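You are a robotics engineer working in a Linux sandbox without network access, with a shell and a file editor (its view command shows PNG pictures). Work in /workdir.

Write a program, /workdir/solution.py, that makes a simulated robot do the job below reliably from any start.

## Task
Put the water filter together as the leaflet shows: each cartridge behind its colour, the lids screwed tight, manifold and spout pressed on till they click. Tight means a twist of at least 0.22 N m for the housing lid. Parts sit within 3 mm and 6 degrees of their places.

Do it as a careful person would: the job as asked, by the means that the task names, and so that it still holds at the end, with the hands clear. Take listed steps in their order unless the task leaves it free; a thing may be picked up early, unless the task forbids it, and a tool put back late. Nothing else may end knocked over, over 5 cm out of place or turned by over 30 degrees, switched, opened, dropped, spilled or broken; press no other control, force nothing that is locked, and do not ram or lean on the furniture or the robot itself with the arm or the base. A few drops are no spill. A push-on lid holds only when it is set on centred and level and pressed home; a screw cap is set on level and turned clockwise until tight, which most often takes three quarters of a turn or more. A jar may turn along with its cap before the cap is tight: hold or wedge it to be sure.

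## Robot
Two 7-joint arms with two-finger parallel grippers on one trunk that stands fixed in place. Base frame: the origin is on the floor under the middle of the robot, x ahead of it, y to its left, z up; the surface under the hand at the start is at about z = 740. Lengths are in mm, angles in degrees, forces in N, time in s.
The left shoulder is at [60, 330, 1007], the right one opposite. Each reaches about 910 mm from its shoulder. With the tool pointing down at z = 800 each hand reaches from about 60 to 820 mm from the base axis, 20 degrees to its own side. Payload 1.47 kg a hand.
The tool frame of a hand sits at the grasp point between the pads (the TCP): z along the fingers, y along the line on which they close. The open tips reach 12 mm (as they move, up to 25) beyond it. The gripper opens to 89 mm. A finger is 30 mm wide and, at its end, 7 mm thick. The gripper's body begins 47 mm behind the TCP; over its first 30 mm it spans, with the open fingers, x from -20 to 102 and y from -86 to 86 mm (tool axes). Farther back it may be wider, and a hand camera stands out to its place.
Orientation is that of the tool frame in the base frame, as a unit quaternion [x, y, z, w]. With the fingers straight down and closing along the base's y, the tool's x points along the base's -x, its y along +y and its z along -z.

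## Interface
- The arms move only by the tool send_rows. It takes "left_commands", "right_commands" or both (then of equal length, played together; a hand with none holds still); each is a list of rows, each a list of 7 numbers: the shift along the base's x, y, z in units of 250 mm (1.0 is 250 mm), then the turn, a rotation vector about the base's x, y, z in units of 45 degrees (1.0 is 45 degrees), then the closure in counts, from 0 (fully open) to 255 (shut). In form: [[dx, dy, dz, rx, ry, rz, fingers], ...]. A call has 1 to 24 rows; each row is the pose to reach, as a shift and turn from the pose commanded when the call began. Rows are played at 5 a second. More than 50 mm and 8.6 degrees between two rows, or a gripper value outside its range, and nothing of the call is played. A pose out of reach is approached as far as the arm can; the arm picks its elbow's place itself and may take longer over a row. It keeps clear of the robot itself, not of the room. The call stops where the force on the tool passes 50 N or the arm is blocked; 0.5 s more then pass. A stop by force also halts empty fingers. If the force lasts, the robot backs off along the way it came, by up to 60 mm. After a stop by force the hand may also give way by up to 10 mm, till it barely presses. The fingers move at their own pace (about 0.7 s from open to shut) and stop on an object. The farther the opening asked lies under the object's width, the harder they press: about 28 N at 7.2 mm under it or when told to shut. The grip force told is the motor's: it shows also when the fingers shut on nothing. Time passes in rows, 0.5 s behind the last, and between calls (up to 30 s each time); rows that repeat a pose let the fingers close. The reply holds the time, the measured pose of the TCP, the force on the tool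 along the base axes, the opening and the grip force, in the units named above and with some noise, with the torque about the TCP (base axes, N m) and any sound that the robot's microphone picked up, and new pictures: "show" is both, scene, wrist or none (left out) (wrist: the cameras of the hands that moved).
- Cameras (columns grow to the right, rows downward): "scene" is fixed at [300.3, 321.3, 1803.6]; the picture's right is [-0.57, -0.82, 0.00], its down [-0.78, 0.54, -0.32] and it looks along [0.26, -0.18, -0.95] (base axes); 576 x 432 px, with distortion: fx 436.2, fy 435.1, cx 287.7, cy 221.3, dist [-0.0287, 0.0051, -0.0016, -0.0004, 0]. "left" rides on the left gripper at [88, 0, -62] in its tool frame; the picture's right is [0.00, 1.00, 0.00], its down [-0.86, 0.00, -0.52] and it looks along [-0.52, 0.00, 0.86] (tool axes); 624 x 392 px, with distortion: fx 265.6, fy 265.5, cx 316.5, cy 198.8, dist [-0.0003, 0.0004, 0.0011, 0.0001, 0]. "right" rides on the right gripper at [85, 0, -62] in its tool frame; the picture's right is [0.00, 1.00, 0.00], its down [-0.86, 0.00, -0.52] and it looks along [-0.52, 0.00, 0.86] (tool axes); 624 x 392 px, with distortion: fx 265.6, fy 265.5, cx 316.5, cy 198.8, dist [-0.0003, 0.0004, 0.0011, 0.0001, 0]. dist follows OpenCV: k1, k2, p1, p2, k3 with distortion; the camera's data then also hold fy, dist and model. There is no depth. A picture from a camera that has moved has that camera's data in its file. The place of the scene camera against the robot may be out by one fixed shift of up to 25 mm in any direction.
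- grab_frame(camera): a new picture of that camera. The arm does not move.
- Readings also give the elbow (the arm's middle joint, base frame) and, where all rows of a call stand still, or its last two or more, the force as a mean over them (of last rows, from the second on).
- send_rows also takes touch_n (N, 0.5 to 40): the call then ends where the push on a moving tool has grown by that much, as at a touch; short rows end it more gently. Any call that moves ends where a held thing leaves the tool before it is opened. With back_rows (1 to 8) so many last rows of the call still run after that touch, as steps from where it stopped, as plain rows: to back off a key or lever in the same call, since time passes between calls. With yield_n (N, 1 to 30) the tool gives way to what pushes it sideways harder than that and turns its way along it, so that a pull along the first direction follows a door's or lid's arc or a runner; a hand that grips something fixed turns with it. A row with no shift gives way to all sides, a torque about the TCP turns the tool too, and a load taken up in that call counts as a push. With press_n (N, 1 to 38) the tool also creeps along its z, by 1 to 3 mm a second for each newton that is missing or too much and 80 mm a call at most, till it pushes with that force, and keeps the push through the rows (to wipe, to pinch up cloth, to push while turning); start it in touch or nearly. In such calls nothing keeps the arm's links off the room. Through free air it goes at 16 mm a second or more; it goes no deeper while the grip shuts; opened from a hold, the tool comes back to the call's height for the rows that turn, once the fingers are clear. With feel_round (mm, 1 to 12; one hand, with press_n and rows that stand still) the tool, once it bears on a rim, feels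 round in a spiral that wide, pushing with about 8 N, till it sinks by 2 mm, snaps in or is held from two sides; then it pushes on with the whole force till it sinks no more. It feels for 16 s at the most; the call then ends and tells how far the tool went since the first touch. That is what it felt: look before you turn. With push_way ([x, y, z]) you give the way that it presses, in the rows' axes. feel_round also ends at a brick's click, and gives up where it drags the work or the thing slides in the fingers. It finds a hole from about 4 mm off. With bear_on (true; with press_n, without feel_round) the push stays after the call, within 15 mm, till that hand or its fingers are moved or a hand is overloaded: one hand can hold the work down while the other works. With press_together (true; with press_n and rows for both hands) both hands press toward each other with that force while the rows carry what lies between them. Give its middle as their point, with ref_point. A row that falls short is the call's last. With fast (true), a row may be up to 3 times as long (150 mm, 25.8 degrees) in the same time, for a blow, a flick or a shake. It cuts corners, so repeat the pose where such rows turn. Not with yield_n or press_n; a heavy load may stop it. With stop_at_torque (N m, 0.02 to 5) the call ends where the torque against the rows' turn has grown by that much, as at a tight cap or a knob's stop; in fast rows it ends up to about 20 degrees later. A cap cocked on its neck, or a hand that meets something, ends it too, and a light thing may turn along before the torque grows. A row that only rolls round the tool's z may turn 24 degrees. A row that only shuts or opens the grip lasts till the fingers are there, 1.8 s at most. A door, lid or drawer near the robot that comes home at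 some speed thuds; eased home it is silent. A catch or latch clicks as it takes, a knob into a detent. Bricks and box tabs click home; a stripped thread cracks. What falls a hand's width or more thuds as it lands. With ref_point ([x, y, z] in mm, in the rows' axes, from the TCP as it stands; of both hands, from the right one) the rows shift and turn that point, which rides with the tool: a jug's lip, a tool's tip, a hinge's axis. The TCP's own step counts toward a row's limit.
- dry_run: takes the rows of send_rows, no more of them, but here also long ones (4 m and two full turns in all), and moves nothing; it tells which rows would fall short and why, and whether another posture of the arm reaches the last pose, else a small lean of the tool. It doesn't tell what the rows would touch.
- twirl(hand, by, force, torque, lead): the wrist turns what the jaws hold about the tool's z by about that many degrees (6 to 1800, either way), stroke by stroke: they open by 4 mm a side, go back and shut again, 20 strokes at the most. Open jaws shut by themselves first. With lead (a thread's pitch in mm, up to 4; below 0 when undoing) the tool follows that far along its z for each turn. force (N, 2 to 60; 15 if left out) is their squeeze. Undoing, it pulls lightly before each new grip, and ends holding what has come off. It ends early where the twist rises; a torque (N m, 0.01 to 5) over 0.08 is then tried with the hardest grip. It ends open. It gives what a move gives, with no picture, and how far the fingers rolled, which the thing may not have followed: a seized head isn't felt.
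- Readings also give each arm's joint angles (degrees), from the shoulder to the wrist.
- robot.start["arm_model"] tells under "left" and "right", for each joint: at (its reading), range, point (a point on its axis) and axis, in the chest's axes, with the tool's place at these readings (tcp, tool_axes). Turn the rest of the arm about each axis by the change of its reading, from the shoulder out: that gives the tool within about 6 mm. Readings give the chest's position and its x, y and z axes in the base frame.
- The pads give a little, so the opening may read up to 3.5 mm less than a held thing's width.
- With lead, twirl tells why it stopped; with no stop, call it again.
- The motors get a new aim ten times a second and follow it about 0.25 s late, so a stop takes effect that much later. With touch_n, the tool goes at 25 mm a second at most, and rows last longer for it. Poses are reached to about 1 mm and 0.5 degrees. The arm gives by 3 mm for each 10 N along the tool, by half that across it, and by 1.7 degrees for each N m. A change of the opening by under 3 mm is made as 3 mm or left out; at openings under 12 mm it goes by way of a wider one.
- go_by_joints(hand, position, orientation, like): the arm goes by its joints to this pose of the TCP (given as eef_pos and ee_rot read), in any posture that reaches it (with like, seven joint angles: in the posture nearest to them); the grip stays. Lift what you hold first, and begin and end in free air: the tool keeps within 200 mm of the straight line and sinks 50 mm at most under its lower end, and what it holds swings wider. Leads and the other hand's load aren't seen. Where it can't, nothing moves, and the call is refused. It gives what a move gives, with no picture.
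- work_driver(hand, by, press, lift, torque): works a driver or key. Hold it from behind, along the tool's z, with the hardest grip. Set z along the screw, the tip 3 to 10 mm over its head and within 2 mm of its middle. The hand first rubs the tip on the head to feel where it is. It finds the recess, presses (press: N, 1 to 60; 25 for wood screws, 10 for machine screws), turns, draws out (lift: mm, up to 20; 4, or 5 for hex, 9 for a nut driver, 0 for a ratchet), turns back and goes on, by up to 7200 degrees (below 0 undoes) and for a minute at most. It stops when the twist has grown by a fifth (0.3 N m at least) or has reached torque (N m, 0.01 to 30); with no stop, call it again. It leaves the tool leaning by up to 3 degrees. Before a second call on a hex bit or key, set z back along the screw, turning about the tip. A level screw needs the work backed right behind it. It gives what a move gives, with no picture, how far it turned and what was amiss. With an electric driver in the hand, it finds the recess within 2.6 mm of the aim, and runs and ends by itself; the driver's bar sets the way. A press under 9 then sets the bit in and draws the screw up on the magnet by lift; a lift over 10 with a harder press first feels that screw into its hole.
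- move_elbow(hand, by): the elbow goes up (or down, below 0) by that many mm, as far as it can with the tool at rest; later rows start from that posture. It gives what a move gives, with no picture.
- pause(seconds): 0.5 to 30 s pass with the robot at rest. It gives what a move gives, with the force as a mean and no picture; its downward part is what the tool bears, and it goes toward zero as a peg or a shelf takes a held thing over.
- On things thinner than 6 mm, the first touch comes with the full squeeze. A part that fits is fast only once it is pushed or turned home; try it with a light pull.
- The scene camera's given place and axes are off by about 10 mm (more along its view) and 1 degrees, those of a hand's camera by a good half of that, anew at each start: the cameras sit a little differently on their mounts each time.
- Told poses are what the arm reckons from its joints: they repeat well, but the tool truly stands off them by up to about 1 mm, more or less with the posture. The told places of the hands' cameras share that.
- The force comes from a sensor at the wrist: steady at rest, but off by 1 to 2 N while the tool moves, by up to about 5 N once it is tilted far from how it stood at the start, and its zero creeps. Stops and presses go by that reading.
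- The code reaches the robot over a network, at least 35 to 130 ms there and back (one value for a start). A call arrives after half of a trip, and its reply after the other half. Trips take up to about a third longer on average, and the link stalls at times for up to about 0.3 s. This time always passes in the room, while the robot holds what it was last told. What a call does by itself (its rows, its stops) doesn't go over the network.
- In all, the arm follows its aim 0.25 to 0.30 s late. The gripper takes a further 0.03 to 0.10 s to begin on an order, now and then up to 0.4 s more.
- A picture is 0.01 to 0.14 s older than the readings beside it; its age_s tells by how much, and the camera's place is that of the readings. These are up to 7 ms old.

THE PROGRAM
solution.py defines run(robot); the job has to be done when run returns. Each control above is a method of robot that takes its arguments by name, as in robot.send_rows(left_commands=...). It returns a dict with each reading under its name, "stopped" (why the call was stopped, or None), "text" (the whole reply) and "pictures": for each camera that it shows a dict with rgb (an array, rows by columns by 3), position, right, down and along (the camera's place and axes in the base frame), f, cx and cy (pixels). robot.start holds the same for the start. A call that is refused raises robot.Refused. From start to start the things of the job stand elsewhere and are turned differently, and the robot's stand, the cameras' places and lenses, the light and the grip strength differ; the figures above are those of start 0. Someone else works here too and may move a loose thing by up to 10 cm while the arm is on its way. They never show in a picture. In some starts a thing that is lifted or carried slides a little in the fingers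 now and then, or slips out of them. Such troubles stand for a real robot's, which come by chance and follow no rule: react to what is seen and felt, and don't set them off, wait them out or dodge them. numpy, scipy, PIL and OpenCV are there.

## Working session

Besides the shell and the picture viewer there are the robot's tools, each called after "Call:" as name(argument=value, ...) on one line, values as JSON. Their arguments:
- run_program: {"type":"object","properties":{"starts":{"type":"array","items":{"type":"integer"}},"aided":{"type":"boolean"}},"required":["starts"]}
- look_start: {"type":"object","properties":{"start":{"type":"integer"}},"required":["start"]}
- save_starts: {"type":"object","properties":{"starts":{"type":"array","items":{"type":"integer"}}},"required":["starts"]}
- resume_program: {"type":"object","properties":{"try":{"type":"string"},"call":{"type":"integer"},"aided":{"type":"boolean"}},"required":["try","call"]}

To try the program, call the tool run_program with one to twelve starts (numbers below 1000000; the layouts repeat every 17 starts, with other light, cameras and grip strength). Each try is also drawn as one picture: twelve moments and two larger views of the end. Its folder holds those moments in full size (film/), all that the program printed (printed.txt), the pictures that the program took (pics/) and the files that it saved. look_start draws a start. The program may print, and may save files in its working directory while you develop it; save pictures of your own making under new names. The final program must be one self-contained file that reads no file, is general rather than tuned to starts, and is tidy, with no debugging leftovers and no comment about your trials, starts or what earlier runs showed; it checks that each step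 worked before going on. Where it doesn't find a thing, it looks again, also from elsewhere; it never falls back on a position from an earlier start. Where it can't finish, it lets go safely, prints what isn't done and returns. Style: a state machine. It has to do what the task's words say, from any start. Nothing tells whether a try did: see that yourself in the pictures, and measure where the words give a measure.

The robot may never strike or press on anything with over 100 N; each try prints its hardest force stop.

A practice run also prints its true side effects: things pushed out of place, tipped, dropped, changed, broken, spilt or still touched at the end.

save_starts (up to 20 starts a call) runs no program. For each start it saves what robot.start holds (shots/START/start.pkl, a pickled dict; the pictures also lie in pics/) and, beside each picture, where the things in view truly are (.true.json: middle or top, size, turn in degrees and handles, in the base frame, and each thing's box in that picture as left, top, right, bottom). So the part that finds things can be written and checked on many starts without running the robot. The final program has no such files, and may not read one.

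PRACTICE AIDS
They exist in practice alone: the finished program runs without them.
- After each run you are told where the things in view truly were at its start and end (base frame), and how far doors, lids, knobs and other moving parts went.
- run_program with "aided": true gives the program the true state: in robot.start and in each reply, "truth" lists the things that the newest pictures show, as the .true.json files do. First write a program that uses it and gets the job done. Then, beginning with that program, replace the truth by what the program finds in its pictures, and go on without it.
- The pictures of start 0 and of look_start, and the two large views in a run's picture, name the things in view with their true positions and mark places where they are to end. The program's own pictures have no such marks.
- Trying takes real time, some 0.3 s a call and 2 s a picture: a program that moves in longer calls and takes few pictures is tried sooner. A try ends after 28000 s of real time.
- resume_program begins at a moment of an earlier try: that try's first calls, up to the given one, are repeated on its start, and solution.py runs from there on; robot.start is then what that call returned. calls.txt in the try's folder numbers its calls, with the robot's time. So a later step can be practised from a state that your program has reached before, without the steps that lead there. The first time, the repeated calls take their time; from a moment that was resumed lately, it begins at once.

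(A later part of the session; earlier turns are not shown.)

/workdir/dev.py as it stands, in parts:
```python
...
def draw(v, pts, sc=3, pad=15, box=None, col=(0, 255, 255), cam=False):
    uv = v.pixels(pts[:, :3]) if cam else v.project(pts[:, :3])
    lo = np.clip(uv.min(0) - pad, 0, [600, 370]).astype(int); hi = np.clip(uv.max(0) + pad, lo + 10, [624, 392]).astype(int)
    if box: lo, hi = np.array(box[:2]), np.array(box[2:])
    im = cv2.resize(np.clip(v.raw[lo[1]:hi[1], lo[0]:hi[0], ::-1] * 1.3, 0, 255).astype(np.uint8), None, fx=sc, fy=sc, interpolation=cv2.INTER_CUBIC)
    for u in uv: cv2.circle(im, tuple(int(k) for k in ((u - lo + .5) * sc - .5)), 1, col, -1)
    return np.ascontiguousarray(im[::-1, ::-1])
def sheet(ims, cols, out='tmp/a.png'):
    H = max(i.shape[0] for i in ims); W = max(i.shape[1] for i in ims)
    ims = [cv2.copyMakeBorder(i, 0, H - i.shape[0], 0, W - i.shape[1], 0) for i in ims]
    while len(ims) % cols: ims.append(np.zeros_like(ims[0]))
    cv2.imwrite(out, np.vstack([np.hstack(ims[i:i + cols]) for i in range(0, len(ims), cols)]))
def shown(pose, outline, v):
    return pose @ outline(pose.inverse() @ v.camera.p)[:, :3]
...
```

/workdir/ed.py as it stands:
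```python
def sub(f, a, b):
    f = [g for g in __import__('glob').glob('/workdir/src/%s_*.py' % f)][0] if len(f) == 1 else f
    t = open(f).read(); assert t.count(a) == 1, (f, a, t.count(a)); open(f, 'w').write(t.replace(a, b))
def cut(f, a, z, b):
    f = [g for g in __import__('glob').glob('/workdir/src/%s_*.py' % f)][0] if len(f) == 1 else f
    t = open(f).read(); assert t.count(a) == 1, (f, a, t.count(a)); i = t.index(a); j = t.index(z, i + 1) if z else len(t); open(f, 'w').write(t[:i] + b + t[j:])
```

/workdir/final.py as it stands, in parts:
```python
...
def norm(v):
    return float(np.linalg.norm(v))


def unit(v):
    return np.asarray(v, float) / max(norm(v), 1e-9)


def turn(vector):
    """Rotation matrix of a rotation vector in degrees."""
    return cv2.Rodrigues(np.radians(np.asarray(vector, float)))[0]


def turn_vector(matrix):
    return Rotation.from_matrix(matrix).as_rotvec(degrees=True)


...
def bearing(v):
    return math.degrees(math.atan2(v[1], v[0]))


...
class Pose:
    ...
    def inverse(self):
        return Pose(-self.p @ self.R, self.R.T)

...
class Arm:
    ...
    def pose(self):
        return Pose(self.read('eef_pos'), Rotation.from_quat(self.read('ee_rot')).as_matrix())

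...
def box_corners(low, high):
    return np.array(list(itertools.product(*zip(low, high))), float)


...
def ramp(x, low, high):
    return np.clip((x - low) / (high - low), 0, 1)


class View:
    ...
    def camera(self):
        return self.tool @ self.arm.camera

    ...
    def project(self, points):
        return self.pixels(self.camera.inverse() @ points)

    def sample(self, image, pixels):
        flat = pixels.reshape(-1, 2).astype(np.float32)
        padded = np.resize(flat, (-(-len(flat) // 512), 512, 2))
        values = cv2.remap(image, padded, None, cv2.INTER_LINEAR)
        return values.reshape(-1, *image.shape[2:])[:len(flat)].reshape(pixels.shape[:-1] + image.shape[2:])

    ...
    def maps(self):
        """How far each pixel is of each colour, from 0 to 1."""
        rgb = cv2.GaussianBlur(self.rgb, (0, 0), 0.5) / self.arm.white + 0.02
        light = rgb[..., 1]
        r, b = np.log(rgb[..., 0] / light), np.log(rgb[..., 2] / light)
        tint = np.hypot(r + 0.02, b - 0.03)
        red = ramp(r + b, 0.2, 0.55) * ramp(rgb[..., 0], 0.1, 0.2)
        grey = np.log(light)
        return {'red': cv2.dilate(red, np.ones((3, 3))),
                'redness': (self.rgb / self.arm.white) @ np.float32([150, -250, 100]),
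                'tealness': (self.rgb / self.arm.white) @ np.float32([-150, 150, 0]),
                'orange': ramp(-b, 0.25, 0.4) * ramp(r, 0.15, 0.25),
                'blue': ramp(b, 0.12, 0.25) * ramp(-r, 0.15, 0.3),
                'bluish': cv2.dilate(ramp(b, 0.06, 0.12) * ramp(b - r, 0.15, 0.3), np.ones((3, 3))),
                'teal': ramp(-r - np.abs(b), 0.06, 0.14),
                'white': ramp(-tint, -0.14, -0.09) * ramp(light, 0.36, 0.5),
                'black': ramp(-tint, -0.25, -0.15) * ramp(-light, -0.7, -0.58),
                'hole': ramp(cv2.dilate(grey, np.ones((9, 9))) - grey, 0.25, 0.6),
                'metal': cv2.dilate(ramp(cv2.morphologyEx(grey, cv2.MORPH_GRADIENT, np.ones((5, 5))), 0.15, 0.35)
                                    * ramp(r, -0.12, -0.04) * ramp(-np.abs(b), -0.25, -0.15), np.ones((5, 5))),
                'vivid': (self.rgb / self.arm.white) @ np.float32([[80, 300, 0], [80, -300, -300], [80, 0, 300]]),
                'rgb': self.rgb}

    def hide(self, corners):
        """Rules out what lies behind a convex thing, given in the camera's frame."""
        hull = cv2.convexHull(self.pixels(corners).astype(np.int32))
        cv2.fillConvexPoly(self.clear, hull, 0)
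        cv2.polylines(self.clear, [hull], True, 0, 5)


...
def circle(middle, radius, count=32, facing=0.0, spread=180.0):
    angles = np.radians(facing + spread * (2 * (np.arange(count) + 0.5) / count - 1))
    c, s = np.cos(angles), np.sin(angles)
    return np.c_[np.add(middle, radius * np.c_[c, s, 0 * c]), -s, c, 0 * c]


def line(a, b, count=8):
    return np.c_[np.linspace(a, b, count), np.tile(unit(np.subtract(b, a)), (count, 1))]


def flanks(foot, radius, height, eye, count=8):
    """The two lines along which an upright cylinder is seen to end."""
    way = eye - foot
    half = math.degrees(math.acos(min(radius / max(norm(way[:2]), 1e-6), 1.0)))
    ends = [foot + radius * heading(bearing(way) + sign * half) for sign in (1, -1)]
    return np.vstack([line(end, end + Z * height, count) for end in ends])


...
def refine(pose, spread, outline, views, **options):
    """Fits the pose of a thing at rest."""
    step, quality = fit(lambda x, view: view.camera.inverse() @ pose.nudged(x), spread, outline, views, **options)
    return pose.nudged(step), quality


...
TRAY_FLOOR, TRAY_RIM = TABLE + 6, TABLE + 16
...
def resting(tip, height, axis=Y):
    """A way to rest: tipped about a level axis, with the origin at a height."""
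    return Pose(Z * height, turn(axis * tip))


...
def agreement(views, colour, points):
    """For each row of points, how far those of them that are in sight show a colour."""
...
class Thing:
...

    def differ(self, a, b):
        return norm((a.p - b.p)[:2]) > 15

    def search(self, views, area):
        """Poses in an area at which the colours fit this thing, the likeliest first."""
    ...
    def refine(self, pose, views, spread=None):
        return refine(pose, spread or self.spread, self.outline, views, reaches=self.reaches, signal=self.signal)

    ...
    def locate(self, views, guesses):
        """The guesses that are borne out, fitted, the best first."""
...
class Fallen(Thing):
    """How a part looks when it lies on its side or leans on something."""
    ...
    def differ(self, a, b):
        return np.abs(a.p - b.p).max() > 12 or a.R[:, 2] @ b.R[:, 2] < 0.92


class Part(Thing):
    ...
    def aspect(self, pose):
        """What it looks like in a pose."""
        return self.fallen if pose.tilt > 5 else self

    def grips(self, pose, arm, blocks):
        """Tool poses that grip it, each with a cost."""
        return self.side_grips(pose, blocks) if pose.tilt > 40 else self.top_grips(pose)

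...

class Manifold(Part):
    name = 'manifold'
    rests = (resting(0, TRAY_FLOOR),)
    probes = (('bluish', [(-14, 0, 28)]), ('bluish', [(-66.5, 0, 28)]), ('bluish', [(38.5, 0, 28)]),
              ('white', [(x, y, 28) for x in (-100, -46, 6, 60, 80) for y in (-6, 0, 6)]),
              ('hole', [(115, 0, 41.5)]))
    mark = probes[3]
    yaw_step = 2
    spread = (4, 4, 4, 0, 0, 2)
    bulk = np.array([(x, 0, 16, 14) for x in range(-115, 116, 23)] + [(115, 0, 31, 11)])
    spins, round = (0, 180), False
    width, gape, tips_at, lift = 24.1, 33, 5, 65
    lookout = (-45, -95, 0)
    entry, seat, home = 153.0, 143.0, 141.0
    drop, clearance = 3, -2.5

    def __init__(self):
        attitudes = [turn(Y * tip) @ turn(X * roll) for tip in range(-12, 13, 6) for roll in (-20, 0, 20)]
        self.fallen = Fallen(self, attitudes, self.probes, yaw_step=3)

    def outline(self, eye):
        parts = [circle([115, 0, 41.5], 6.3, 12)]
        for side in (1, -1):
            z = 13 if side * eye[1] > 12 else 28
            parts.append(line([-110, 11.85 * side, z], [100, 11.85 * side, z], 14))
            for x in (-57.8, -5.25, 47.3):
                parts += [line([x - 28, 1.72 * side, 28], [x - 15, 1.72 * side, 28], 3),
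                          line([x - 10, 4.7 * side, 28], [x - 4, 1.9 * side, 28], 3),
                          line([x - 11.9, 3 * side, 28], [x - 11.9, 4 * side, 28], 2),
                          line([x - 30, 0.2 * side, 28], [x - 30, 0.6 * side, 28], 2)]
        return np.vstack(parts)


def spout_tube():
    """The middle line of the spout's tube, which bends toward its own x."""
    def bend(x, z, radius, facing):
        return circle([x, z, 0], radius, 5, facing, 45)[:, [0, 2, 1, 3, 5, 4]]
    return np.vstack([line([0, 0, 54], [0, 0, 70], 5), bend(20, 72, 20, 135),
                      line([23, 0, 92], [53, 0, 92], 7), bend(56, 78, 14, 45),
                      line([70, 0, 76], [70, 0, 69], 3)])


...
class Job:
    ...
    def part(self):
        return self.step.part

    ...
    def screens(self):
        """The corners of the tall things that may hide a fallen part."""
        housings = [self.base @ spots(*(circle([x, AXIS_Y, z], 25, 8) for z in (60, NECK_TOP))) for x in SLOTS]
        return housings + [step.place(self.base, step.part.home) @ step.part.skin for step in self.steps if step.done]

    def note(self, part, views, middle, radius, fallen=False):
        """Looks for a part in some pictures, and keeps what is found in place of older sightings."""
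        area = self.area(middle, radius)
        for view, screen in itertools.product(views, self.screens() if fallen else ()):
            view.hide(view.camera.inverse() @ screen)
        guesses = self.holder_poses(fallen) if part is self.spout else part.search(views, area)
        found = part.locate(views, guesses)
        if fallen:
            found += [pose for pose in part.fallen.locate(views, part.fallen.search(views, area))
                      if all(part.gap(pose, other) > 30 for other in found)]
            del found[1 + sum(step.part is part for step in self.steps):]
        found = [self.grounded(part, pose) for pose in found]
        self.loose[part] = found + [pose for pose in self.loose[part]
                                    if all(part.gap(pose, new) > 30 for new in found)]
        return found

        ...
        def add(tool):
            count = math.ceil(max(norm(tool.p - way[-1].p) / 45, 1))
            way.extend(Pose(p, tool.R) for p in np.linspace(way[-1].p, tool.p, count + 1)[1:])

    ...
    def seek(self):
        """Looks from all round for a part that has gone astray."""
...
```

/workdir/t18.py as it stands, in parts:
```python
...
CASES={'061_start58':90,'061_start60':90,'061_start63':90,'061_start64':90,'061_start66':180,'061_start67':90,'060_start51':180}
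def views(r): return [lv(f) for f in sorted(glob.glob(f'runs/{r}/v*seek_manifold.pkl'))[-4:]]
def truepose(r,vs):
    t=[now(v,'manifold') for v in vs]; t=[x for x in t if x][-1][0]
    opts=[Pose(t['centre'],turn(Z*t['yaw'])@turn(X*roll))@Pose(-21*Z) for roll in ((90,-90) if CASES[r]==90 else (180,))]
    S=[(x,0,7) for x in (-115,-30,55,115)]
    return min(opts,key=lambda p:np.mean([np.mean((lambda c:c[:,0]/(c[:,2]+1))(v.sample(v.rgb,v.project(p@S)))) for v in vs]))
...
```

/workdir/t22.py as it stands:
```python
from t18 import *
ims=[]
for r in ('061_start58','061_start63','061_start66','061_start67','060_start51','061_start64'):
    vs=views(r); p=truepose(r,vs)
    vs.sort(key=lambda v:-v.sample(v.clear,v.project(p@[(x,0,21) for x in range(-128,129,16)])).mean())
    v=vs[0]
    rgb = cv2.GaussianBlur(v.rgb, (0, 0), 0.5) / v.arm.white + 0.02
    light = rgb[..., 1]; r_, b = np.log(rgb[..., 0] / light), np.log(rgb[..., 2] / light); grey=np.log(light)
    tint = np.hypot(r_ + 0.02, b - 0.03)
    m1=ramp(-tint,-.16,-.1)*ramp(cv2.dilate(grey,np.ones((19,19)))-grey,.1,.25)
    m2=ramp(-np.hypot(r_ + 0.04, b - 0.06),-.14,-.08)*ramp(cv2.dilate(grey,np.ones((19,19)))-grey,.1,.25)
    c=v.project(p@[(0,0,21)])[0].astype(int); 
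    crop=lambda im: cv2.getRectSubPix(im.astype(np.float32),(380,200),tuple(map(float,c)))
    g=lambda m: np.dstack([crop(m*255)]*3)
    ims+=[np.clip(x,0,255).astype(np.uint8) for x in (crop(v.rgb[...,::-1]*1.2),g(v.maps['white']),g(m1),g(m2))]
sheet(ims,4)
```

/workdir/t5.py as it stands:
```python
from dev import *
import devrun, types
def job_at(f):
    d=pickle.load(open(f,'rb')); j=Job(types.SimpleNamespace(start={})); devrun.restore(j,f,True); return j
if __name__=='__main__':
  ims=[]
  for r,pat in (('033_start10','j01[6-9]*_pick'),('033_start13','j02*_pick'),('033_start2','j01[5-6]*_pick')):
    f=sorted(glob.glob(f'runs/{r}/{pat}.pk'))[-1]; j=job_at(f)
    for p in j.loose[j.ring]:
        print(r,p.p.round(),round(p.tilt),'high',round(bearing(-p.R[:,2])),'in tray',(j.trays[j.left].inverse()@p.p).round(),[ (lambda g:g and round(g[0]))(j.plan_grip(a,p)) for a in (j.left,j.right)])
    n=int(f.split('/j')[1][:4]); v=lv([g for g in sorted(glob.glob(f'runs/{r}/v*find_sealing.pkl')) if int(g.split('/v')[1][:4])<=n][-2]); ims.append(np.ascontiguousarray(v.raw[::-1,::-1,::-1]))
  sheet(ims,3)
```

View /workdir/tmp/a.png

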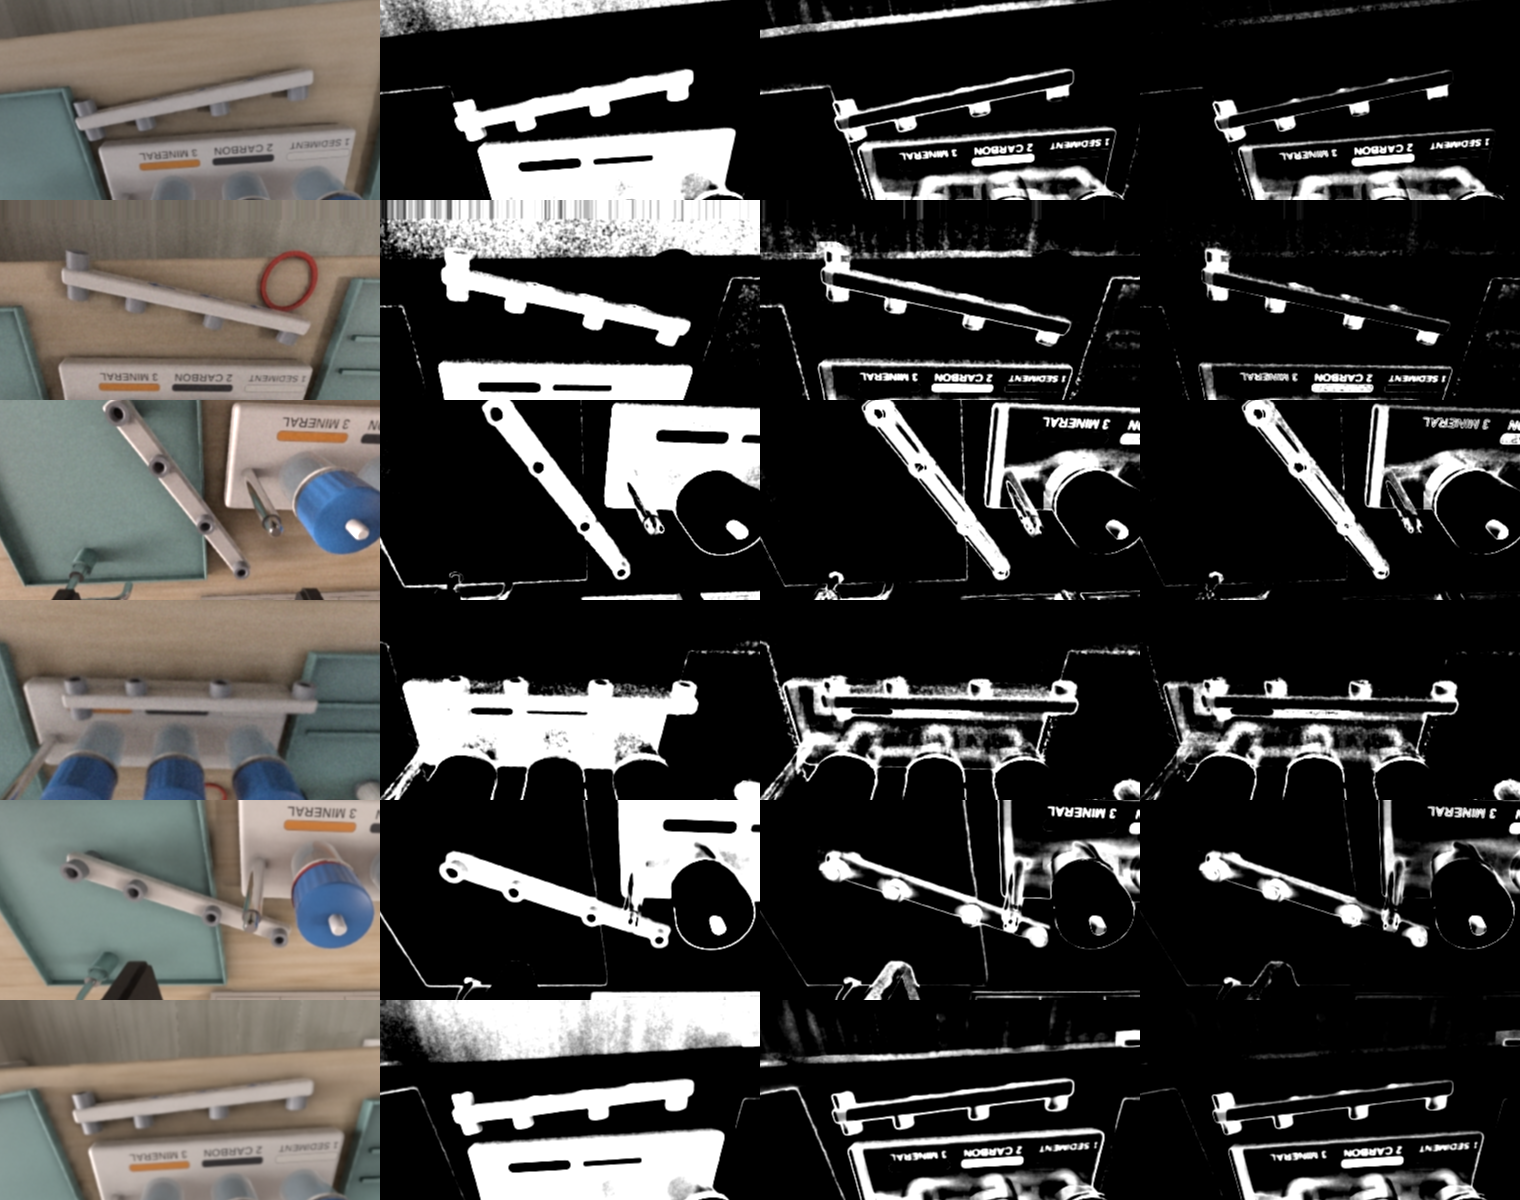

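```bash
cd /workdir && cat > e.py <<'E'
from ed import *
sub('d', '''    def differ(self, a, b):
        return np.abs(a.p - b.p).max() > 12 or a.R[:, 2] @ b.R[:, 2] < 0.92
''', '''    def differ(self, a, b):
        return np.abs(a.p - b.p).max() > 12 or a.R[:, 2] @ b.R[:, 2] < 0.92
''')
sub('d', '''        return self.fallen if pose.tilt > 5 else self
''', '''        return self.fallen if pose.tilt > 5 else self

    def fallen_aspects(self):
        return [self.fallen]
''')
cut('d', '''class Manifold(Part):''', '''def spout_tube''', '''class Manifold(Part):
    """A bar along x with four sockets under it and one on top."""
    name = 'manifold'
    rests = (resting(0, TRAY_FLOOR),)
    probes = (('bluish', [(-14, 0, 28)]), ('bluish', [(-66.5, 0, 28)]), ('bluish', [(38.5, 0, 28)]),
              ('white', [(x, y, 28) for x in (-100, -46, 6, 60, 80) for y in (-6, 0, 6)]),
              ('hole', [(115, 0, 41.5)]))
    mark = probes[3]
    yaw_step = 2
    spread = (4, 4, 4, 0, 0, 2)
    bulk = np.array([(x, 0, 16, 14) for x in range(-115, 116, 23)] + [(115, 0, 31, 11)])
    centre = 21 * Z
    sockets, waists = (-30, 55, -115, 115), (12, -72, 85)
    section = box_corners([-11.2, -6.4], [11.2, 6.4])
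    spins, round = (0, 180), False
    width, gape, tips_at, lift = 24.1, 33, 5, 65
    lookout = (-45, -95, 0)
    entry, seat, home = 153.0, 143.0, 141.0
    drop, clearance = 3, -2.5

    def __init__(self):
        def rolled(*rolls):
            return [turn(Y * tip) @ turn(X * roll) for tip in range(-12, 13, 6) for roll in rolls]
        sockets = np.outer(self.sockets, X)
        bar = ('white', np.outer(np.add.outer(self.waists, (-10, 10)), X) + self.centre)
        traits = {'outline': self.overturned_outline, 'yaw_step': 3, 'spread': (5, 5, 5, 3, 3, 3)}
        self.fallen = Fallen(self, rolled(-20, 0, 20), self.probes, yaw_step=3)
        self.on_side = Fallen(self, rolled(-90, 90),
                              (('white', sockets[:1] + 6 * Z), ('white', [*(sockets + 6 * Z), (115, 0, 36)]), bar,
                               *(('not white', np.outer(self.waists, X) + z * Z) for z in (0, 44))), **traits)
        self.on_back = Fallen(self, rolled(165, 195),
                              (('hole', sockets[:1]), ('hole', sockets[1:]), bar,
                               *(('not white', np.outer(self.waists, X) + (0, y, 21)) for y in (-26, 26))), **traits)

    def aspect(self, pose):
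        return self.on_side if pose.tilt > 40 else super().aspect(pose)

    def fallen_aspects(self):
        return [self.fallen, self.on_side, self.on_back]

    def outline(self, eye):
        parts = [circle([115, 0, 41.5], 6.3, 12)]
        for side in (1, -1):
            z = 13 if side * eye[1] > 12 else 28
            parts.append(line([-110, 11.85 * side, z], [100, 11.85 * side, z], 14))
            for x in (-57.8, -5.25, 47.3):
                parts += [line([x - 28, 1.72 * side, 28], [x - 15, 1.72 * side, 28], 3),
                          line([x - 10, 4.7 * side, 28], [x - 4, 1.9 * side, 28], 3),
                          line([x - 11.9, 3 * side, 28], [x - 11.9, 4 * side, 28], 2),
                          line([x - 30, 0.2 * side, 28], [x - 30, 0.6 * side, 28], 2)]
        return np.vstack(parts)

    def overturned_outline(self, eye):
        """The bar's borders between the sockets, and the sockets' ends."""
        corner = np.r_[0, max(self.section, key=lambda corner: corner @ (eye - self.centre)[[2, 1]] * 1)]
        corner = np.r_[0, max(self.section, key=lambda corner: corner @ [eye[2] - 21, -eye[1]])]
        parts = [line((x - 16) * X + edge, (x + 16) * X + edge, 5)
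                 for x in self.waists for edge in (self.centre + corner, self.centre - corner)]
        for x, z, inward in [(x, 0, 1) for x in self.sockets] + [(115, 42, -1)]:
            mouth = np.array([x, 0, z])
            facing, open_to_eye = bearing(eye - mouth), (z - eye[2]) * inward > 0
            if abs(unit(eye - mouth)[2]) < 0.75:
                parts += [flanks(mouth + 2 * inward * Z, 10.3, 5 * inward, eye, 3),
                          circle(mouth, 10.3, 4, facing + 180 * open_to_eye, 50)]
            elif open_to_eye:
                parts.append(circle(mouth, 6, 10))
        return np.vstack(parts)


''')
sub('d', '''        corner = np.r_[0, max(self.section, key=lambda corner: corner @ (eye - self.centre)[[2, 1]] * 1)]
''','')
sub('f', '''        if fallen:
            found += [pose for pose in part.fallen.locate(views, part.fallen.search(views, area))
''', '''        for aspect in part.fallen_aspects() if fallen else ():
            found += [pose for pose in aspect.locate(views, aspect.search(views, area))
''')
E
python e.py; cat > t23.py <<'E'
from t18 import *
import t5
from multiprocessing import Pool
def one(r):
    vs=views(r); T=truepose(r,vs); j=sorted(glob.glob(f'runs/{r}/j*seek.pk'))[-1]; job=t5.job_at(j); M=job.manifold; job.arm=getattr(job,vs[0].arm.name)
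    for view, screen in itertools.product(vs, job.screens()): view.hide(view.camera.inverse() @ screen)
    area=job.area(np.mean([v.tool.p for v in vs],0),250); out=r+'\n'; best=None
    for n in ('on_side','on_back'):
        A=getattr(M,n); t0=time.time(); G=A.search(vs,area); t1=time.time()
        F=sorted((A.refine(g,vs) for g in G),key=lambda f:-f[1])
        out+=f'  {n} {len(G)} {t1-t0:.0f}s {time.time()-t1:.0f}s '+' | '.join(f"q{q:.2f} e{norm(p@M.centre-T@M.centre):.1f} a{norm(turn_vector(p.R@T.R.T)):.0f} g{[round(float(agreement(vs,c,(p@pts)[None])[0]),1) for c,pts in A.probes]}" for p,q in F[:3])+'\n'
        if F and (not best or F[0][1]>best[1]): best=F[0]
    vs.sort(key=lambda v:-v.sample(v.clear,v.project(T@[(x,0,21) for x in range(-128,129,16)])).mean())
    return out,[draw(v,shown(best[0],M.overturned_outline,v),sc=2,pad=8) for v in vs[:2]] if best else []
with Pool(2) as P:
    ims=[]
    for o,i in P.imap(one,CASES): print(o,end=''); ims+=i
sheet([cv2.rotate(i,0) if i.shape[0]>i.shape[1] else i for i in ims],3)
E
python t23.py
```

```text
061_start58
  on_side 150 39s 10s q0.87 e0.7 a1 g[1.0, 1.0, 1.0, 1.0, 1.0] | q0.84 e0.8 a1 g[1.0, 1.0, 1.0, 1.0, 1.0] | q0.72 e2.3 a6 g[1.0, 1.0, 1.0, 1.0, 1.0]
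  on_back 4 3s 0s q0.45 e314.6 a107 g[0.8, 0.3, 0.5, 1.0, 1.0] | q0.37 e306.1 a110 g[0.8, 0.7, 0.3, 1.0, 1.0] | q0.36 e222.7 a83 g[0.8, 0.0, 0.8, 0.5, 0.4]
061_start60
  on_side 150 28s 9s q0.71 e354.2 a131 g[1.0, 0.2, 0.8, 1.0, 1.0] | q0.70 e292.0 a172 g[1.0, 0.3, 0.6, 1.0, 0.9] | q0.63 e296.1 a173 g[0.2, 0.7, 0.4, 0.4, 0.9]
  on_back 29 4s 2s q0.57 e152.5 a77 g[0.3, 0.5, 0.8, 1.0, 0.3] | q0.57 e266.8 a78 g[0.4, 0.3, 0.7, 1.0, 0.8] | q0.56 e309.0 a174 g[0.7, 1.0, 0.4, 0.9, 0.9]
061_start63
  on_side 150 37s 9s q0.74 e0.7 a5 g[1.0, 1.0, 1.0, 1.0, 0.8] | q0.63 e0.9 a180 g[0.0, 0.4, 1.0, 0.9, 1.0] | q0.61 e59.3 a179 g[1.0, 0.7, 0.8, 1.0, 1.0]
  on_back 12 3s 1s q0.52 e273.1 a107 g[0.7, 0.4, 0.8, 0.9, 1.0] | q0.48 e262.8 a106 g[1.0, 0.2, 0.6, 1.0, 1.0] | q0.48 e255.2 a105 g[1.0, 0.2, 0.6, 0.8, 1.0]
061_start64
  on_side 150 36s 9s q0.80 e0.6 a2 g[1.0, 1.0, 1.0, 1.0, 1.0] | q0.79 e0.5 a2 g[1.0, 1.0, 1.0, 1.0, 1.0] | q0.53 e25.0 a180 g[1.0, 0.4, 1.0, 1.0, 1.0]
  on_back 9 2s 1s q0.42 e324.3 a148 g[0.9, 0.1, 0.8, 1.0, 1.0] | q0.42 e308.0 a148 g[0.8, 0.2, 0.6, 1.0, 1.0] | q0.39 e320.3 a141 g[0.0, 0.6, 0.6, 1.0, 1.0]
061_start66
  on_side 150 26s 9s q0.69 e255.0 a92 g[1.0, 0.9, 0.9, 0.5, 1.0] | q0.62 e242.7 a140 g[0.5, 0.4, 0.9, 0.7, 1.0] | q0.61 e291.3 a159 g[1.0, 1.0, 1.0, 1.0, 0.5]
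  on_back 21 3s 1s q0.75 e1.4 a3 g[1.0, 1.0, 1.0, 1.0, 1.0] | q0.74 e1.5 a2 g[1.0, 1.0, 1.0, 1.0, 1.0] | q0.64 e59.1 a180 g[1.0, 0.8, 0.8, 1.0, 1.0]
061_start67
  on_side 150 25s 9s q0.69 e1.3 a2 g[1.0, 1.0, 1.0, 1.0, 0.2] | q0.62 e305.7 a157 g[1.0, 0.7, 0.5, 0.8, 0.9] | q0.61 e108.5 a7 g[1.0, 0.7, 0.6, 0.3, 1.0]
  on_back 28 3s 2s q0.65 e214.2 a151 g[1.0, 0.0, 1.0, 1.0, 1.0] | q0.62 e288.8 a156 g[0.9, 0.6, 0.8, 1.0, 0.8] | q0.58 e228.6 a81 g[1.0, 0.5, 0.7, 1.0, 1.0]
060_start51
  on_side 150 34s 8s q0.48 e304.5 a159 g[0.0, 0.7, 0.9, 1.0, 1.0] | q0.44 e340.6 a178 g[1.0, 1.0, 0.9, 0.1, 1.0] | q0.44 e355.9 a163 g[1.0, 0.7, 0.3, 0.6, 1.0]
  on_back 4 2s 0s q0.63 e2.4 a2 g[1.0, 1.0, 1.0, 1.0, 0.8] | q0.56 e2.5 a4 g[1.0, 1.0, 1.0, 1.0, 0.8] | q0.50 e26.3 a179 g[1.0, 0.4, 1.0, 0.9, 1.0]
```

```bash
cd /workdir && cat > e.py <<'E'
from ed import *
sub('b', '''                'hole': ramp(''', '''                'slate': cv2.blur(ramp(b - r, 0.02, 0.07) * ramp(-tint, -0.16, -0.11), (3, 3)),
                'hole': ramp(''')
sub('d', '''(('white', sockets[:1] + 6 * Z), ('white', [*(sockets + 6 * Z), (115, 0, 36)]), bar,
                               *(('not white', np.outer(self.waists, X) + z * Z) for z in (0, 44))), **traits)''',
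'''(('slate', sockets[:1] + 6 * Z), ('slate', [*(sockets + 6 * Z), (115, 0, 36)]), bar,
                               ('not slate', np.outer(self.waists, X) + 3 * Z)), **traits)''')
E
python e.py; python t23.py; sed -i "s/m1=ramp.*/m1=v.maps['slate']/; s/g(m2)/g(v.maps['hole'])/" t22.py; python t22.py
```

```text
061_start58
  on_side 87 3s 5s q0.87 e0.7 a1 g[1.0, 1.0, 1.0, 1.0] | q0.57 e60.3 a180 g[1.0, 0.7, 0.7, 1.0] | q0.53 e24.9 a179 g[1.0, 0.4, 1.0, 1.0]
  on_back 4 2s 0s q0.45 e314.6 a107 g[0.8, 0.3, 0.5, 1.0, 1.0] | q0.37 e306.1 a110 g[0.8, 0.7, 0.3, 1.0, 1.0] | q0.36 e222.7 a83 g[0.8, 0.0, 0.8, 0.5, 0.4]
061_start60
  on_side 146 5s 8s q0.84 e0.5 a1 g[1.0, 0.9, 1.0, 1.0] | q0.71 e354.2 a131 g[1.0, 0.2, 0.8, 1.0] | q0.71 e312.5 a131 g[1.0, 0.3, 0.8, 1.0]
  on_back 29 4s 2s q0.57 e152.5 a77 g[0.3, 0.5, 0.8, 1.0, 0.3] | q0.57 e266.8 a78 g[0.4, 0.3, 0.7, 1.0, 0.8] | q0.56 e309.0 a174 g[0.7, 1.0, 0.4, 0.9, 0.9]
061_start63
  on_side 80 3s 4s q0.75 e0.7 a5 g[1.0, 0.9, 1.0, 1.0] | q0.63 e85.6 a4 g[0.9, 0.4, 0.9, 1.0] | q0.61 e25.6 a178 g[0.9, 0.4, 1.0, 1.0]
  on_back 12 3s 1s q0.52 e273.1 a107 g[0.7, 0.4, 0.8, 0.9, 1.0] | q0.48 e262.8 a106 g[1.0, 0.2, 0.6, 1.0, 1.0] | q0.48 e255.2 a105 g[1.0, 0.2, 0.6, 0.8, 1.0]
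061_start64
  on_side 103 3s 6s q0.80 e0.5 a2 g[1.0, 1.0, 1.0, 1.0] | q0.79 e0.6 a2 g[1.0, 1.0, 1.0, 1.0] | q0.58 e60.1 a180 g[1.0, 0.7, 0.8, 1.0]
  on_back 9 2s 0s q0.42 e324.3 a148 g[0.9, 0.1, 0.8, 1.0, 1.0] | q0.42 e308.0 a148 g[0.8, 0.2, 0.6, 1.0, 1.0] | q0.39 e320.3 a141 g[0.0, 0.6, 0.6, 1.0, 1.0]
061_start66
  on_side 67 2s 4s q0.67 e239.5 a151 g[1.0, 0.8, 1.0, 1.0] | q0.64 e288.9 a152 g[0.8, 0.6, 0.8, 1.0] | q0.64 e213.1 a155 g[1.0, 0.4, 0.8, 1.0]
  on_back 21 3s 1s q0.75 e1.4 a3 g[1.0, 1.0, 1.0, 1.0, 1.0] | q0.74 e1.5 a2 g[1.0, 1.0, 1.0, 1.0, 1.0] | q0.64 e59.1 a180 g[1.0, 0.8, 0.8, 1.0, 1.0]
061_start67
  on_side 150 4s 8s q0.68 e103.8 a1 g[0.0, 0.3, 1.0, 1.0] | q0.67 e0.5 a2 g[1.0, 1.0, 1.0, 1.0] | q0.66 e1.4 a2 g[1.0, 1.0, 1.0, 1.0]
  on_back 28 3s 1s q0.65 e214.2 a151 g[1.0, 0.0, 1.0, 1.0, 1.0] | q0.62 e288.8 a156 g[0.9, 0.6, 0.8, 1.0, 0.8] | q0.58 e228.6 a81 g[1.0, 0.5, 0.7, 1.0, 1.0]
060_start51
  on_side 67 2s 4s q0.54 e340.4 a178 g[1.0, 0.4, 0.6, 0.9] | q0.50 e248.0 a168 g[0.0, 0.0, 0.9, 0.7] | q0.45 e259.8 a170 g[1.0, 0.6, 1.0, 1.0]
  on_back 4 2s 0s q0.63 e2.4 a2 g[1.0, 1.0, 1.0, 1.0, 0.8] | q0.56 e2.5 a4 g[1.0, 1.0, 1.0, 1.0, 0.8] | q0.50 e26.3 a179 g[1.0, 0.4, 1.0, 0.9, 1.0]
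```

View /workdir/tmp/a.png

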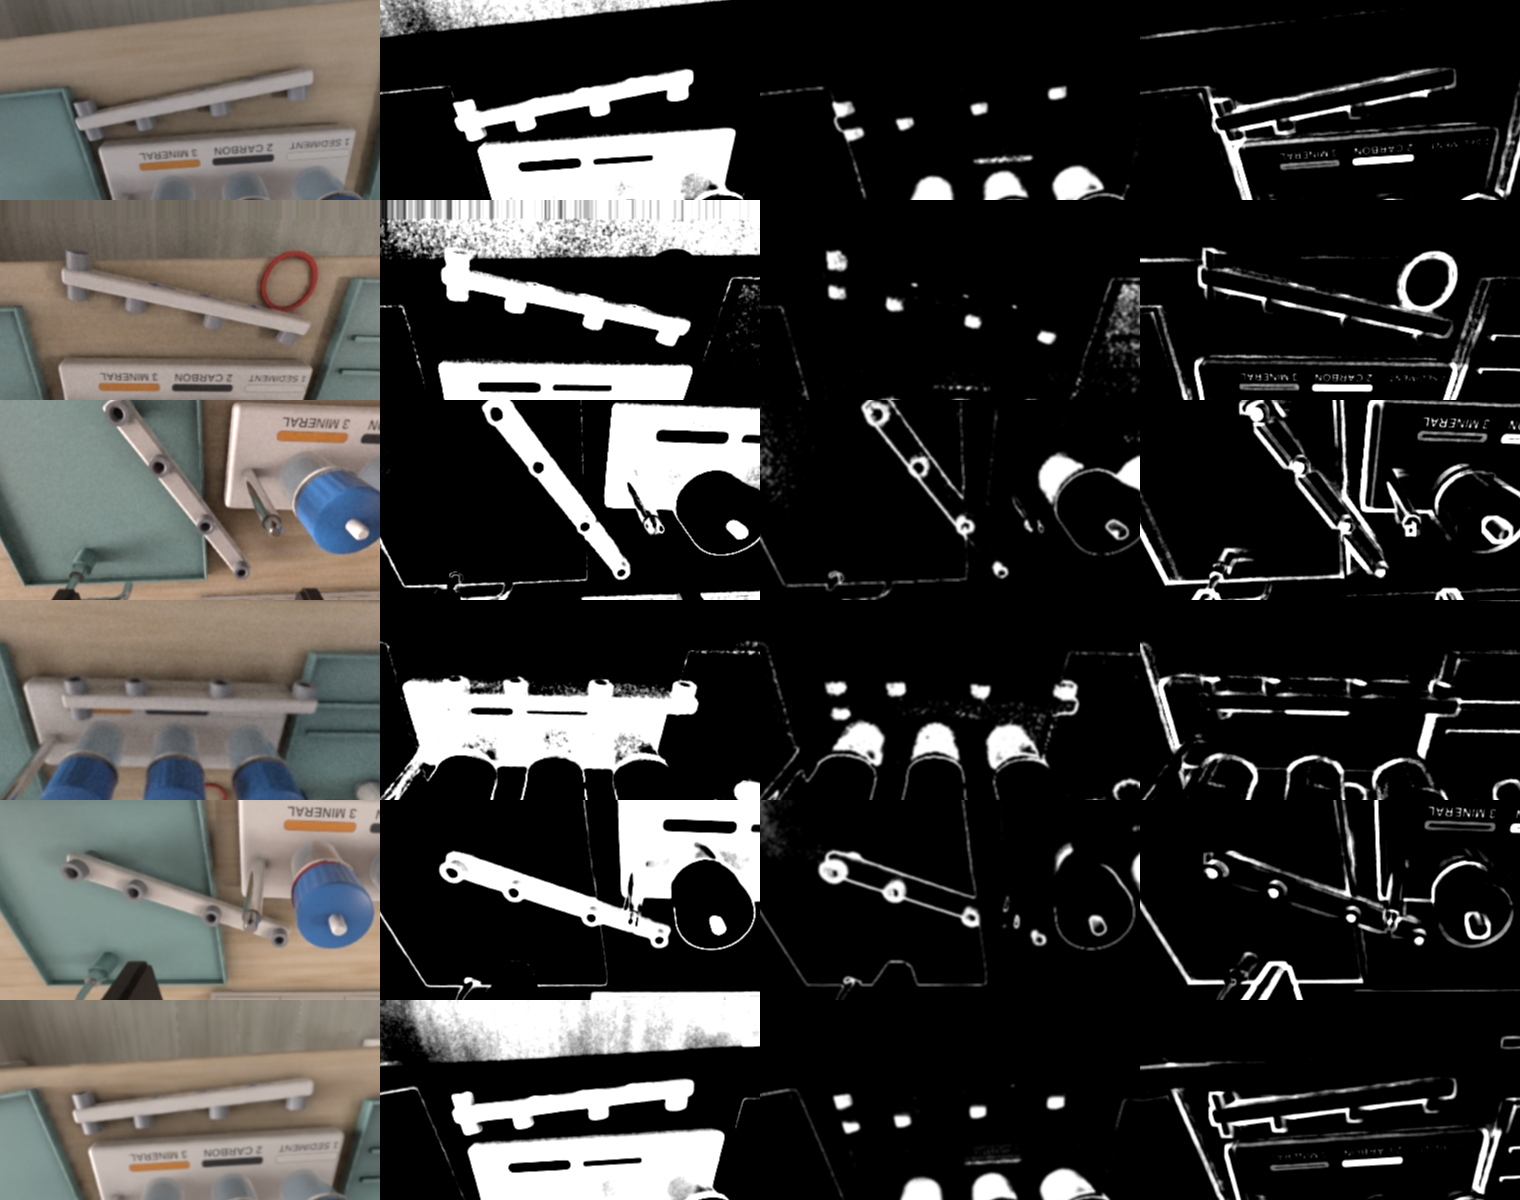

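```bash
cd /workdir && cat > e.py <<'E'
from ed import *
cut('d', '''    def __init__(self):
        def rolled(''', '''    def outline(self, eye):
        parts = [circle([115''', '''    def __init__(self):
        def rolled(*rolls):
            return [turn(Y * tip) @ turn(X * roll) for tip in range(-12, 13, 6) for roll in rolls]
        waists = np.outer(self.waists, X)
        self.fallen = Fallen(self, rolled(-20, 0, 20), self.probes, yaw_step=3)
        self.overturned = Fallen(self, rolled(-90, 90, 165, 195),
                                 (*(('slate', [(x - 4, 0, 6), (x + 4, 0, 6)]) for x in self.sockets),
                                  ('white', waists + self.centre), ('not slate', waists + 6 * Z)),
                                 outline=self.overturned_outline, yaw_step=3, spread=(5, 5, 5, 3, 3, 3))

    def aspect(self, pose):
        return self.overturned if pose.tilt > 40 else super().aspect(pose)

    def fallen_aspects(self):
        return [self.fallen, self.overturned]

''')
E
python e.py; sed -i "s/for n in ('on_side','on_back')/for n in ('overturned',)/" t23.py; python t23.py; python t16.py '061_*,060_start51,05*' manifold | cut -c1-170
```

```text
061_start58
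  overturned 12 5s 1s q0.70 e2.1 a5 g[0.9, 0.9, 1.0, 0.9, 1.0, 1.0] | q0.40 e211.2 a173 g[0.9, 0.5, 0.4, 1.0, 1.0, 1.0] | q0.36 e120.8 a180 g[1.0, 0.7, 0.8, 0.3, 1.0, 1.0]
061_start60
  overturned 2 6s 0s q0.84 e0.5 a1 g[0.9, 0.7, 1.0, 0.9, 1.0, 1.0] | q0.37 e314.6 a109 g[0.0, 0.0, 1.0, 0.0, 0.9, 0.4]
061_start63
  overturned 13 5s 1s q0.77 e0.8 a5 g[0.9, 0.9, 1.0, 0.8, 1.0, 1.0] | q0.55 e149.7 a75 g[0.8, 0.4, 0.4, 1.0, 1.0, 1.0] | q0.49 e166.0 a178 g[0.7, 0.8, 1.0, 1.0, 1.0, 1.0]
061_start64
  overturned 3 5s 0s q0.79 e0.6 a2 g[1.0, 1.0, 1.0, 1.0, 1.0, 1.0] | q0.33 e138.0 a15 g[1.0, 1.0, 0.1, 1.0, 1.0, 0.9] | q0.24 e159.6 a179 g[0.8, 1.0, 0.2, 1.0, 1.0, 0.8]
061_start66
  overturned 5 4s 0s q0.75 e1.4 a3 g[0.3, 0.2, 0.5, 0.3, 1.0, 1.0] | q0.61 e2.9 a3 g[0.3, 0.2, 0.6, 0.3, 1.0, 1.0] | q0.54 e236.7 a141 g[0.8, 0.7, 0.8, 0.8, 0.6, 1.0]
061_start67
  overturned 6 6s 0s q0.69 e1.4 a2 g[1.0, 1.0, 0.9, 1.0, 1.0, 1.0] | q0.55 e68.3 a180 g[1.0, 0.8, 0.6, 0.0, 1.0, 1.0] | q0.49 e70.7 a172 g[1.0, 1.0, 1.0, 0.3, 1.0, 1.0]
060_start51
  overturned 8 4s 0s q0.46 e248.5 a169 g[1.0, 0.8, 0.8, 0.2, 0.9, 1.0] | q0.44 e4.0 a25 g[0.7, 0.9, 0.5, 0.9, 0.9, 1.0] | q0.39 e7.2 a6 g[0.6, 0.8, 0.5, 0.4, 1.0, 1.0]
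060_start51/j0374_seek.pk manifold [((622.0, -53.0, 764.0), 178, 122)] 8s []
060_start51/j0383_sweep.pk manifold [((622.0, -53.0, 764.0), 178, 202)] 4s [(1, 178)]
061_start58/j0156_seek.pk manifold [((475.0, 5.0, 752.0), 90, 33)] 9s [(2, 85)]
061_start60/j0155_seek.pk manifold [((318.0, 211.0, 752.0), 90, 37)] 11s [(0, 91)]
061_start63/j0166_seek.pk manifold [((437.0, 99.0, 755.0), 83, 64)] 9s [(1, 85)]
061_start64/j0160_seek.pk manifold [((489.0, 30.0, 752.0), 90, 33)] 8s [(1, 92)]
061_start66/j0177_seek.pk manifold [((590.0, 8.0, 764.0), 177, 38)] 7s [(237, 90)]
061_start67/j0155_seek.pk manifold [((443.0, 146.0, 782.0), 90, 36)] 10s [(1, 88)]
061_start69/j0161_seek.pk manifold [((518.0, -112.0, 787.0), 10, 27)] 10s [(2, 10)]
```

```bash
cd /workdir && cat > e.py <<'E'
from ed import *
cut('d', '''        waists = np.outer(self.waists, X)
''', '''    def outline(self, eye):
        parts = [circle([115''', '''
        def overturned(rolls, colour, z):
            between = [(x + gap, 0, z) for x in self.sockets[:2] for gap in (-20, 20)]
            probes = (*((colour, [(x, 0, z)]) for x in self.sockets), ('not ' + colour, between),
                      ('white', np.outer(self.waists, X) + self.centre))
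            return Fallen(self, rolled(*rolls), probes, outline=self.overturned_outline, yaw_step=3, good_fit=0.55)

        self.fallen = Fallen(self, rolled(-20, 0, 20), self.probes, yaw_step=3)
        self.overturned = [overturned((-90, 90), 'slate', 6), overturned((165, 180, 195), 'hole', 0)]

    def aspect(self, pose):
        return self.overturned[0] if pose.tilt > 40 else super().aspect(pose)

    def fallen_aspects(self):
        return [self.fallen, *self.overturned]

''')
E
python e.py; sed -i "s/for n in ('overturned',)/for n in (0,1)/; s/A=getattr(M,n)/A=M.overturned[n]/" t23.py; python t23.py; python t16.py '061_*,060_start51,05*' manifold | cut -c1-170
```

```text
061_start58
  0 7 2s 0s q0.86 e0.7 a1 g[1.0, 1.0, 1.0, 0.9, 1.0, 1.0] | q0.38 e210.1 a148 g[1.0, 0.0, 0.2, 1.0, 1.0, 0.5] | q0.35 e130.6 a4 g[1.0, 1.0, 0.2, 0.0, 0.8, 1.0]
  1 1 4s 0s q0.43 e309.3 a158 g[0.0, 1.0, 0.5, 1.0, 0.7, 0.6]
061_start60
  0 2 3s 0s q0.82 e0.5 a2 g[1.0, 0.8, 1.0, 1.0, 1.0, 1.0] | q0.44 e114.7 a139 g[0.6, 1.0, 1.0, 0.1, 1.0, 1.0]
  1 0 5s 0s 
061_start63
  0 15 3s 1s q0.77 e0.7 a6 g[1.0, 0.9, 1.0, 0.8, 1.0, 1.0] | q0.59 e189.4 a171 g[1.0, 1.0, 1.0, 0.8, 1.0, 0.5] | q0.57 e221.8 a171 g[0.7, 1.0, 1.0, 1.0, 1.0, 0.7]
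  1 0 4s 0s 
061_start64
  0 4 2s 0s q0.79 e0.5 a2 g[1.0, 1.0, 1.0, 1.0, 1.0, 1.0] | q0.29 e137.2 a14 g[0.7, 1.0, 0.2, 0.9, 1.0, 1.0] | q0.28 e121.2 a7 g[0.8, 1.0, 0.3, 1.0, 0.6, 1.0]
  1 0 4s 0s 
061_start66
  0 3 2s 0s q0.48 e231.4 a134 g[1.0, 1.0, 1.0, 0.0, 1.0, 1.0] | q0.44 e17.4 a103 g[0.8, 0.8, 0.5, 0.8, 0.9, 1.0] | q0.39 e16.7 a100 g[0.8, 0.9, 0.5, 0.8, 0.7, 1.0]
  1 2 4s 0s q0.76 e1.5 a3 g[1.0, 1.0, 1.0, 1.0, 0.9, 1.0] | q0.74 e1.5 a2 g[1.0, 1.0, 1.0, 1.0, 0.9, 1.0]
061_start67
  0 9 3s 1s q0.68 e1.4 a2 g[1.0, 1.0, 1.0, 1.0, 1.0, 1.0] | q0.57 e90.4 a10 g[1.0, 0.2, 1.0, 0.3, 0.9, 1.0] | q0.54 e76.7 a178 g[1.0, 1.0, 0.9, 0.4, 0.9, 1.0]
  1 4 4s 0s q0.56 e260.2 a104 g[0.4, 1.0, 0.0, 0.8, 1.0, 0.6] | q0.51 e262.8 a80 g[0.6, 0.0, 0.0, 0.0, 1.0, 0.5] | q0.49 e240.5 a86 g[0.6, 0.4, 0.2, 0.0, 0.9, 0.6]
060_start51
  0 5 2s 0s q0.38 e16.0 a93 g[0.9, 0.8, 0.8, 0.8, 0.7, 1.0] | q0.29 e238.5 a174 g[0.1, 0.0, 0.7, 0.0, 0.8, 0.7] | q0.28 e6.8 a81 g[0.4, 0.7, 0.7, 0.7, 1.0, 1.0]
  1 1 3s 0s q0.63 e2.8 a2 g[1.0, 1.0, 1.0, 1.0, 1.0, 1.0]
060_start51/j0374_seek.pk manifold [((622.0, -53.0, 764.0), 178, 122)] 9s [(3, 178)]
060_start51/j0383_sweep.pk manifold [((622.0, -53.0, 764.0), 178, 202)] 6s [(1, 178)]
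061_start58/j0156_seek.pk manifold [((475.0, 5.0, 752.0), 90, 33)] 10s [(1, 91)]
061_start60/j0155_seek.pk manifold [((318.0, 211.0, 752.0), 90, 37)] 12s [(0, 91)]
061_start63/j0166_seek.pk manifold [((437.0, 99.0, 755.0), 83, 64)] 12s [(1, 85), (222, 82)]
061_start64/j0160_seek.pk manifold [((489.0, 30.0, 752.0), 90, 33)] 10s [(1, 92)]
061_start66/j0177_seek.pk manifold [((590.0, 8.0, 764.0), 177, 38)] 9s [(2, 177)]
061_start67/j0155_seek.pk manifold [((443.0, 146.0, 782.0), 90, 36)] 11s [(1, 88)]
061_start69/j0161_seek.pk manifold [((518.0, -112.0, 787.0), 10, 27)] 11s [(2, 10)]
```

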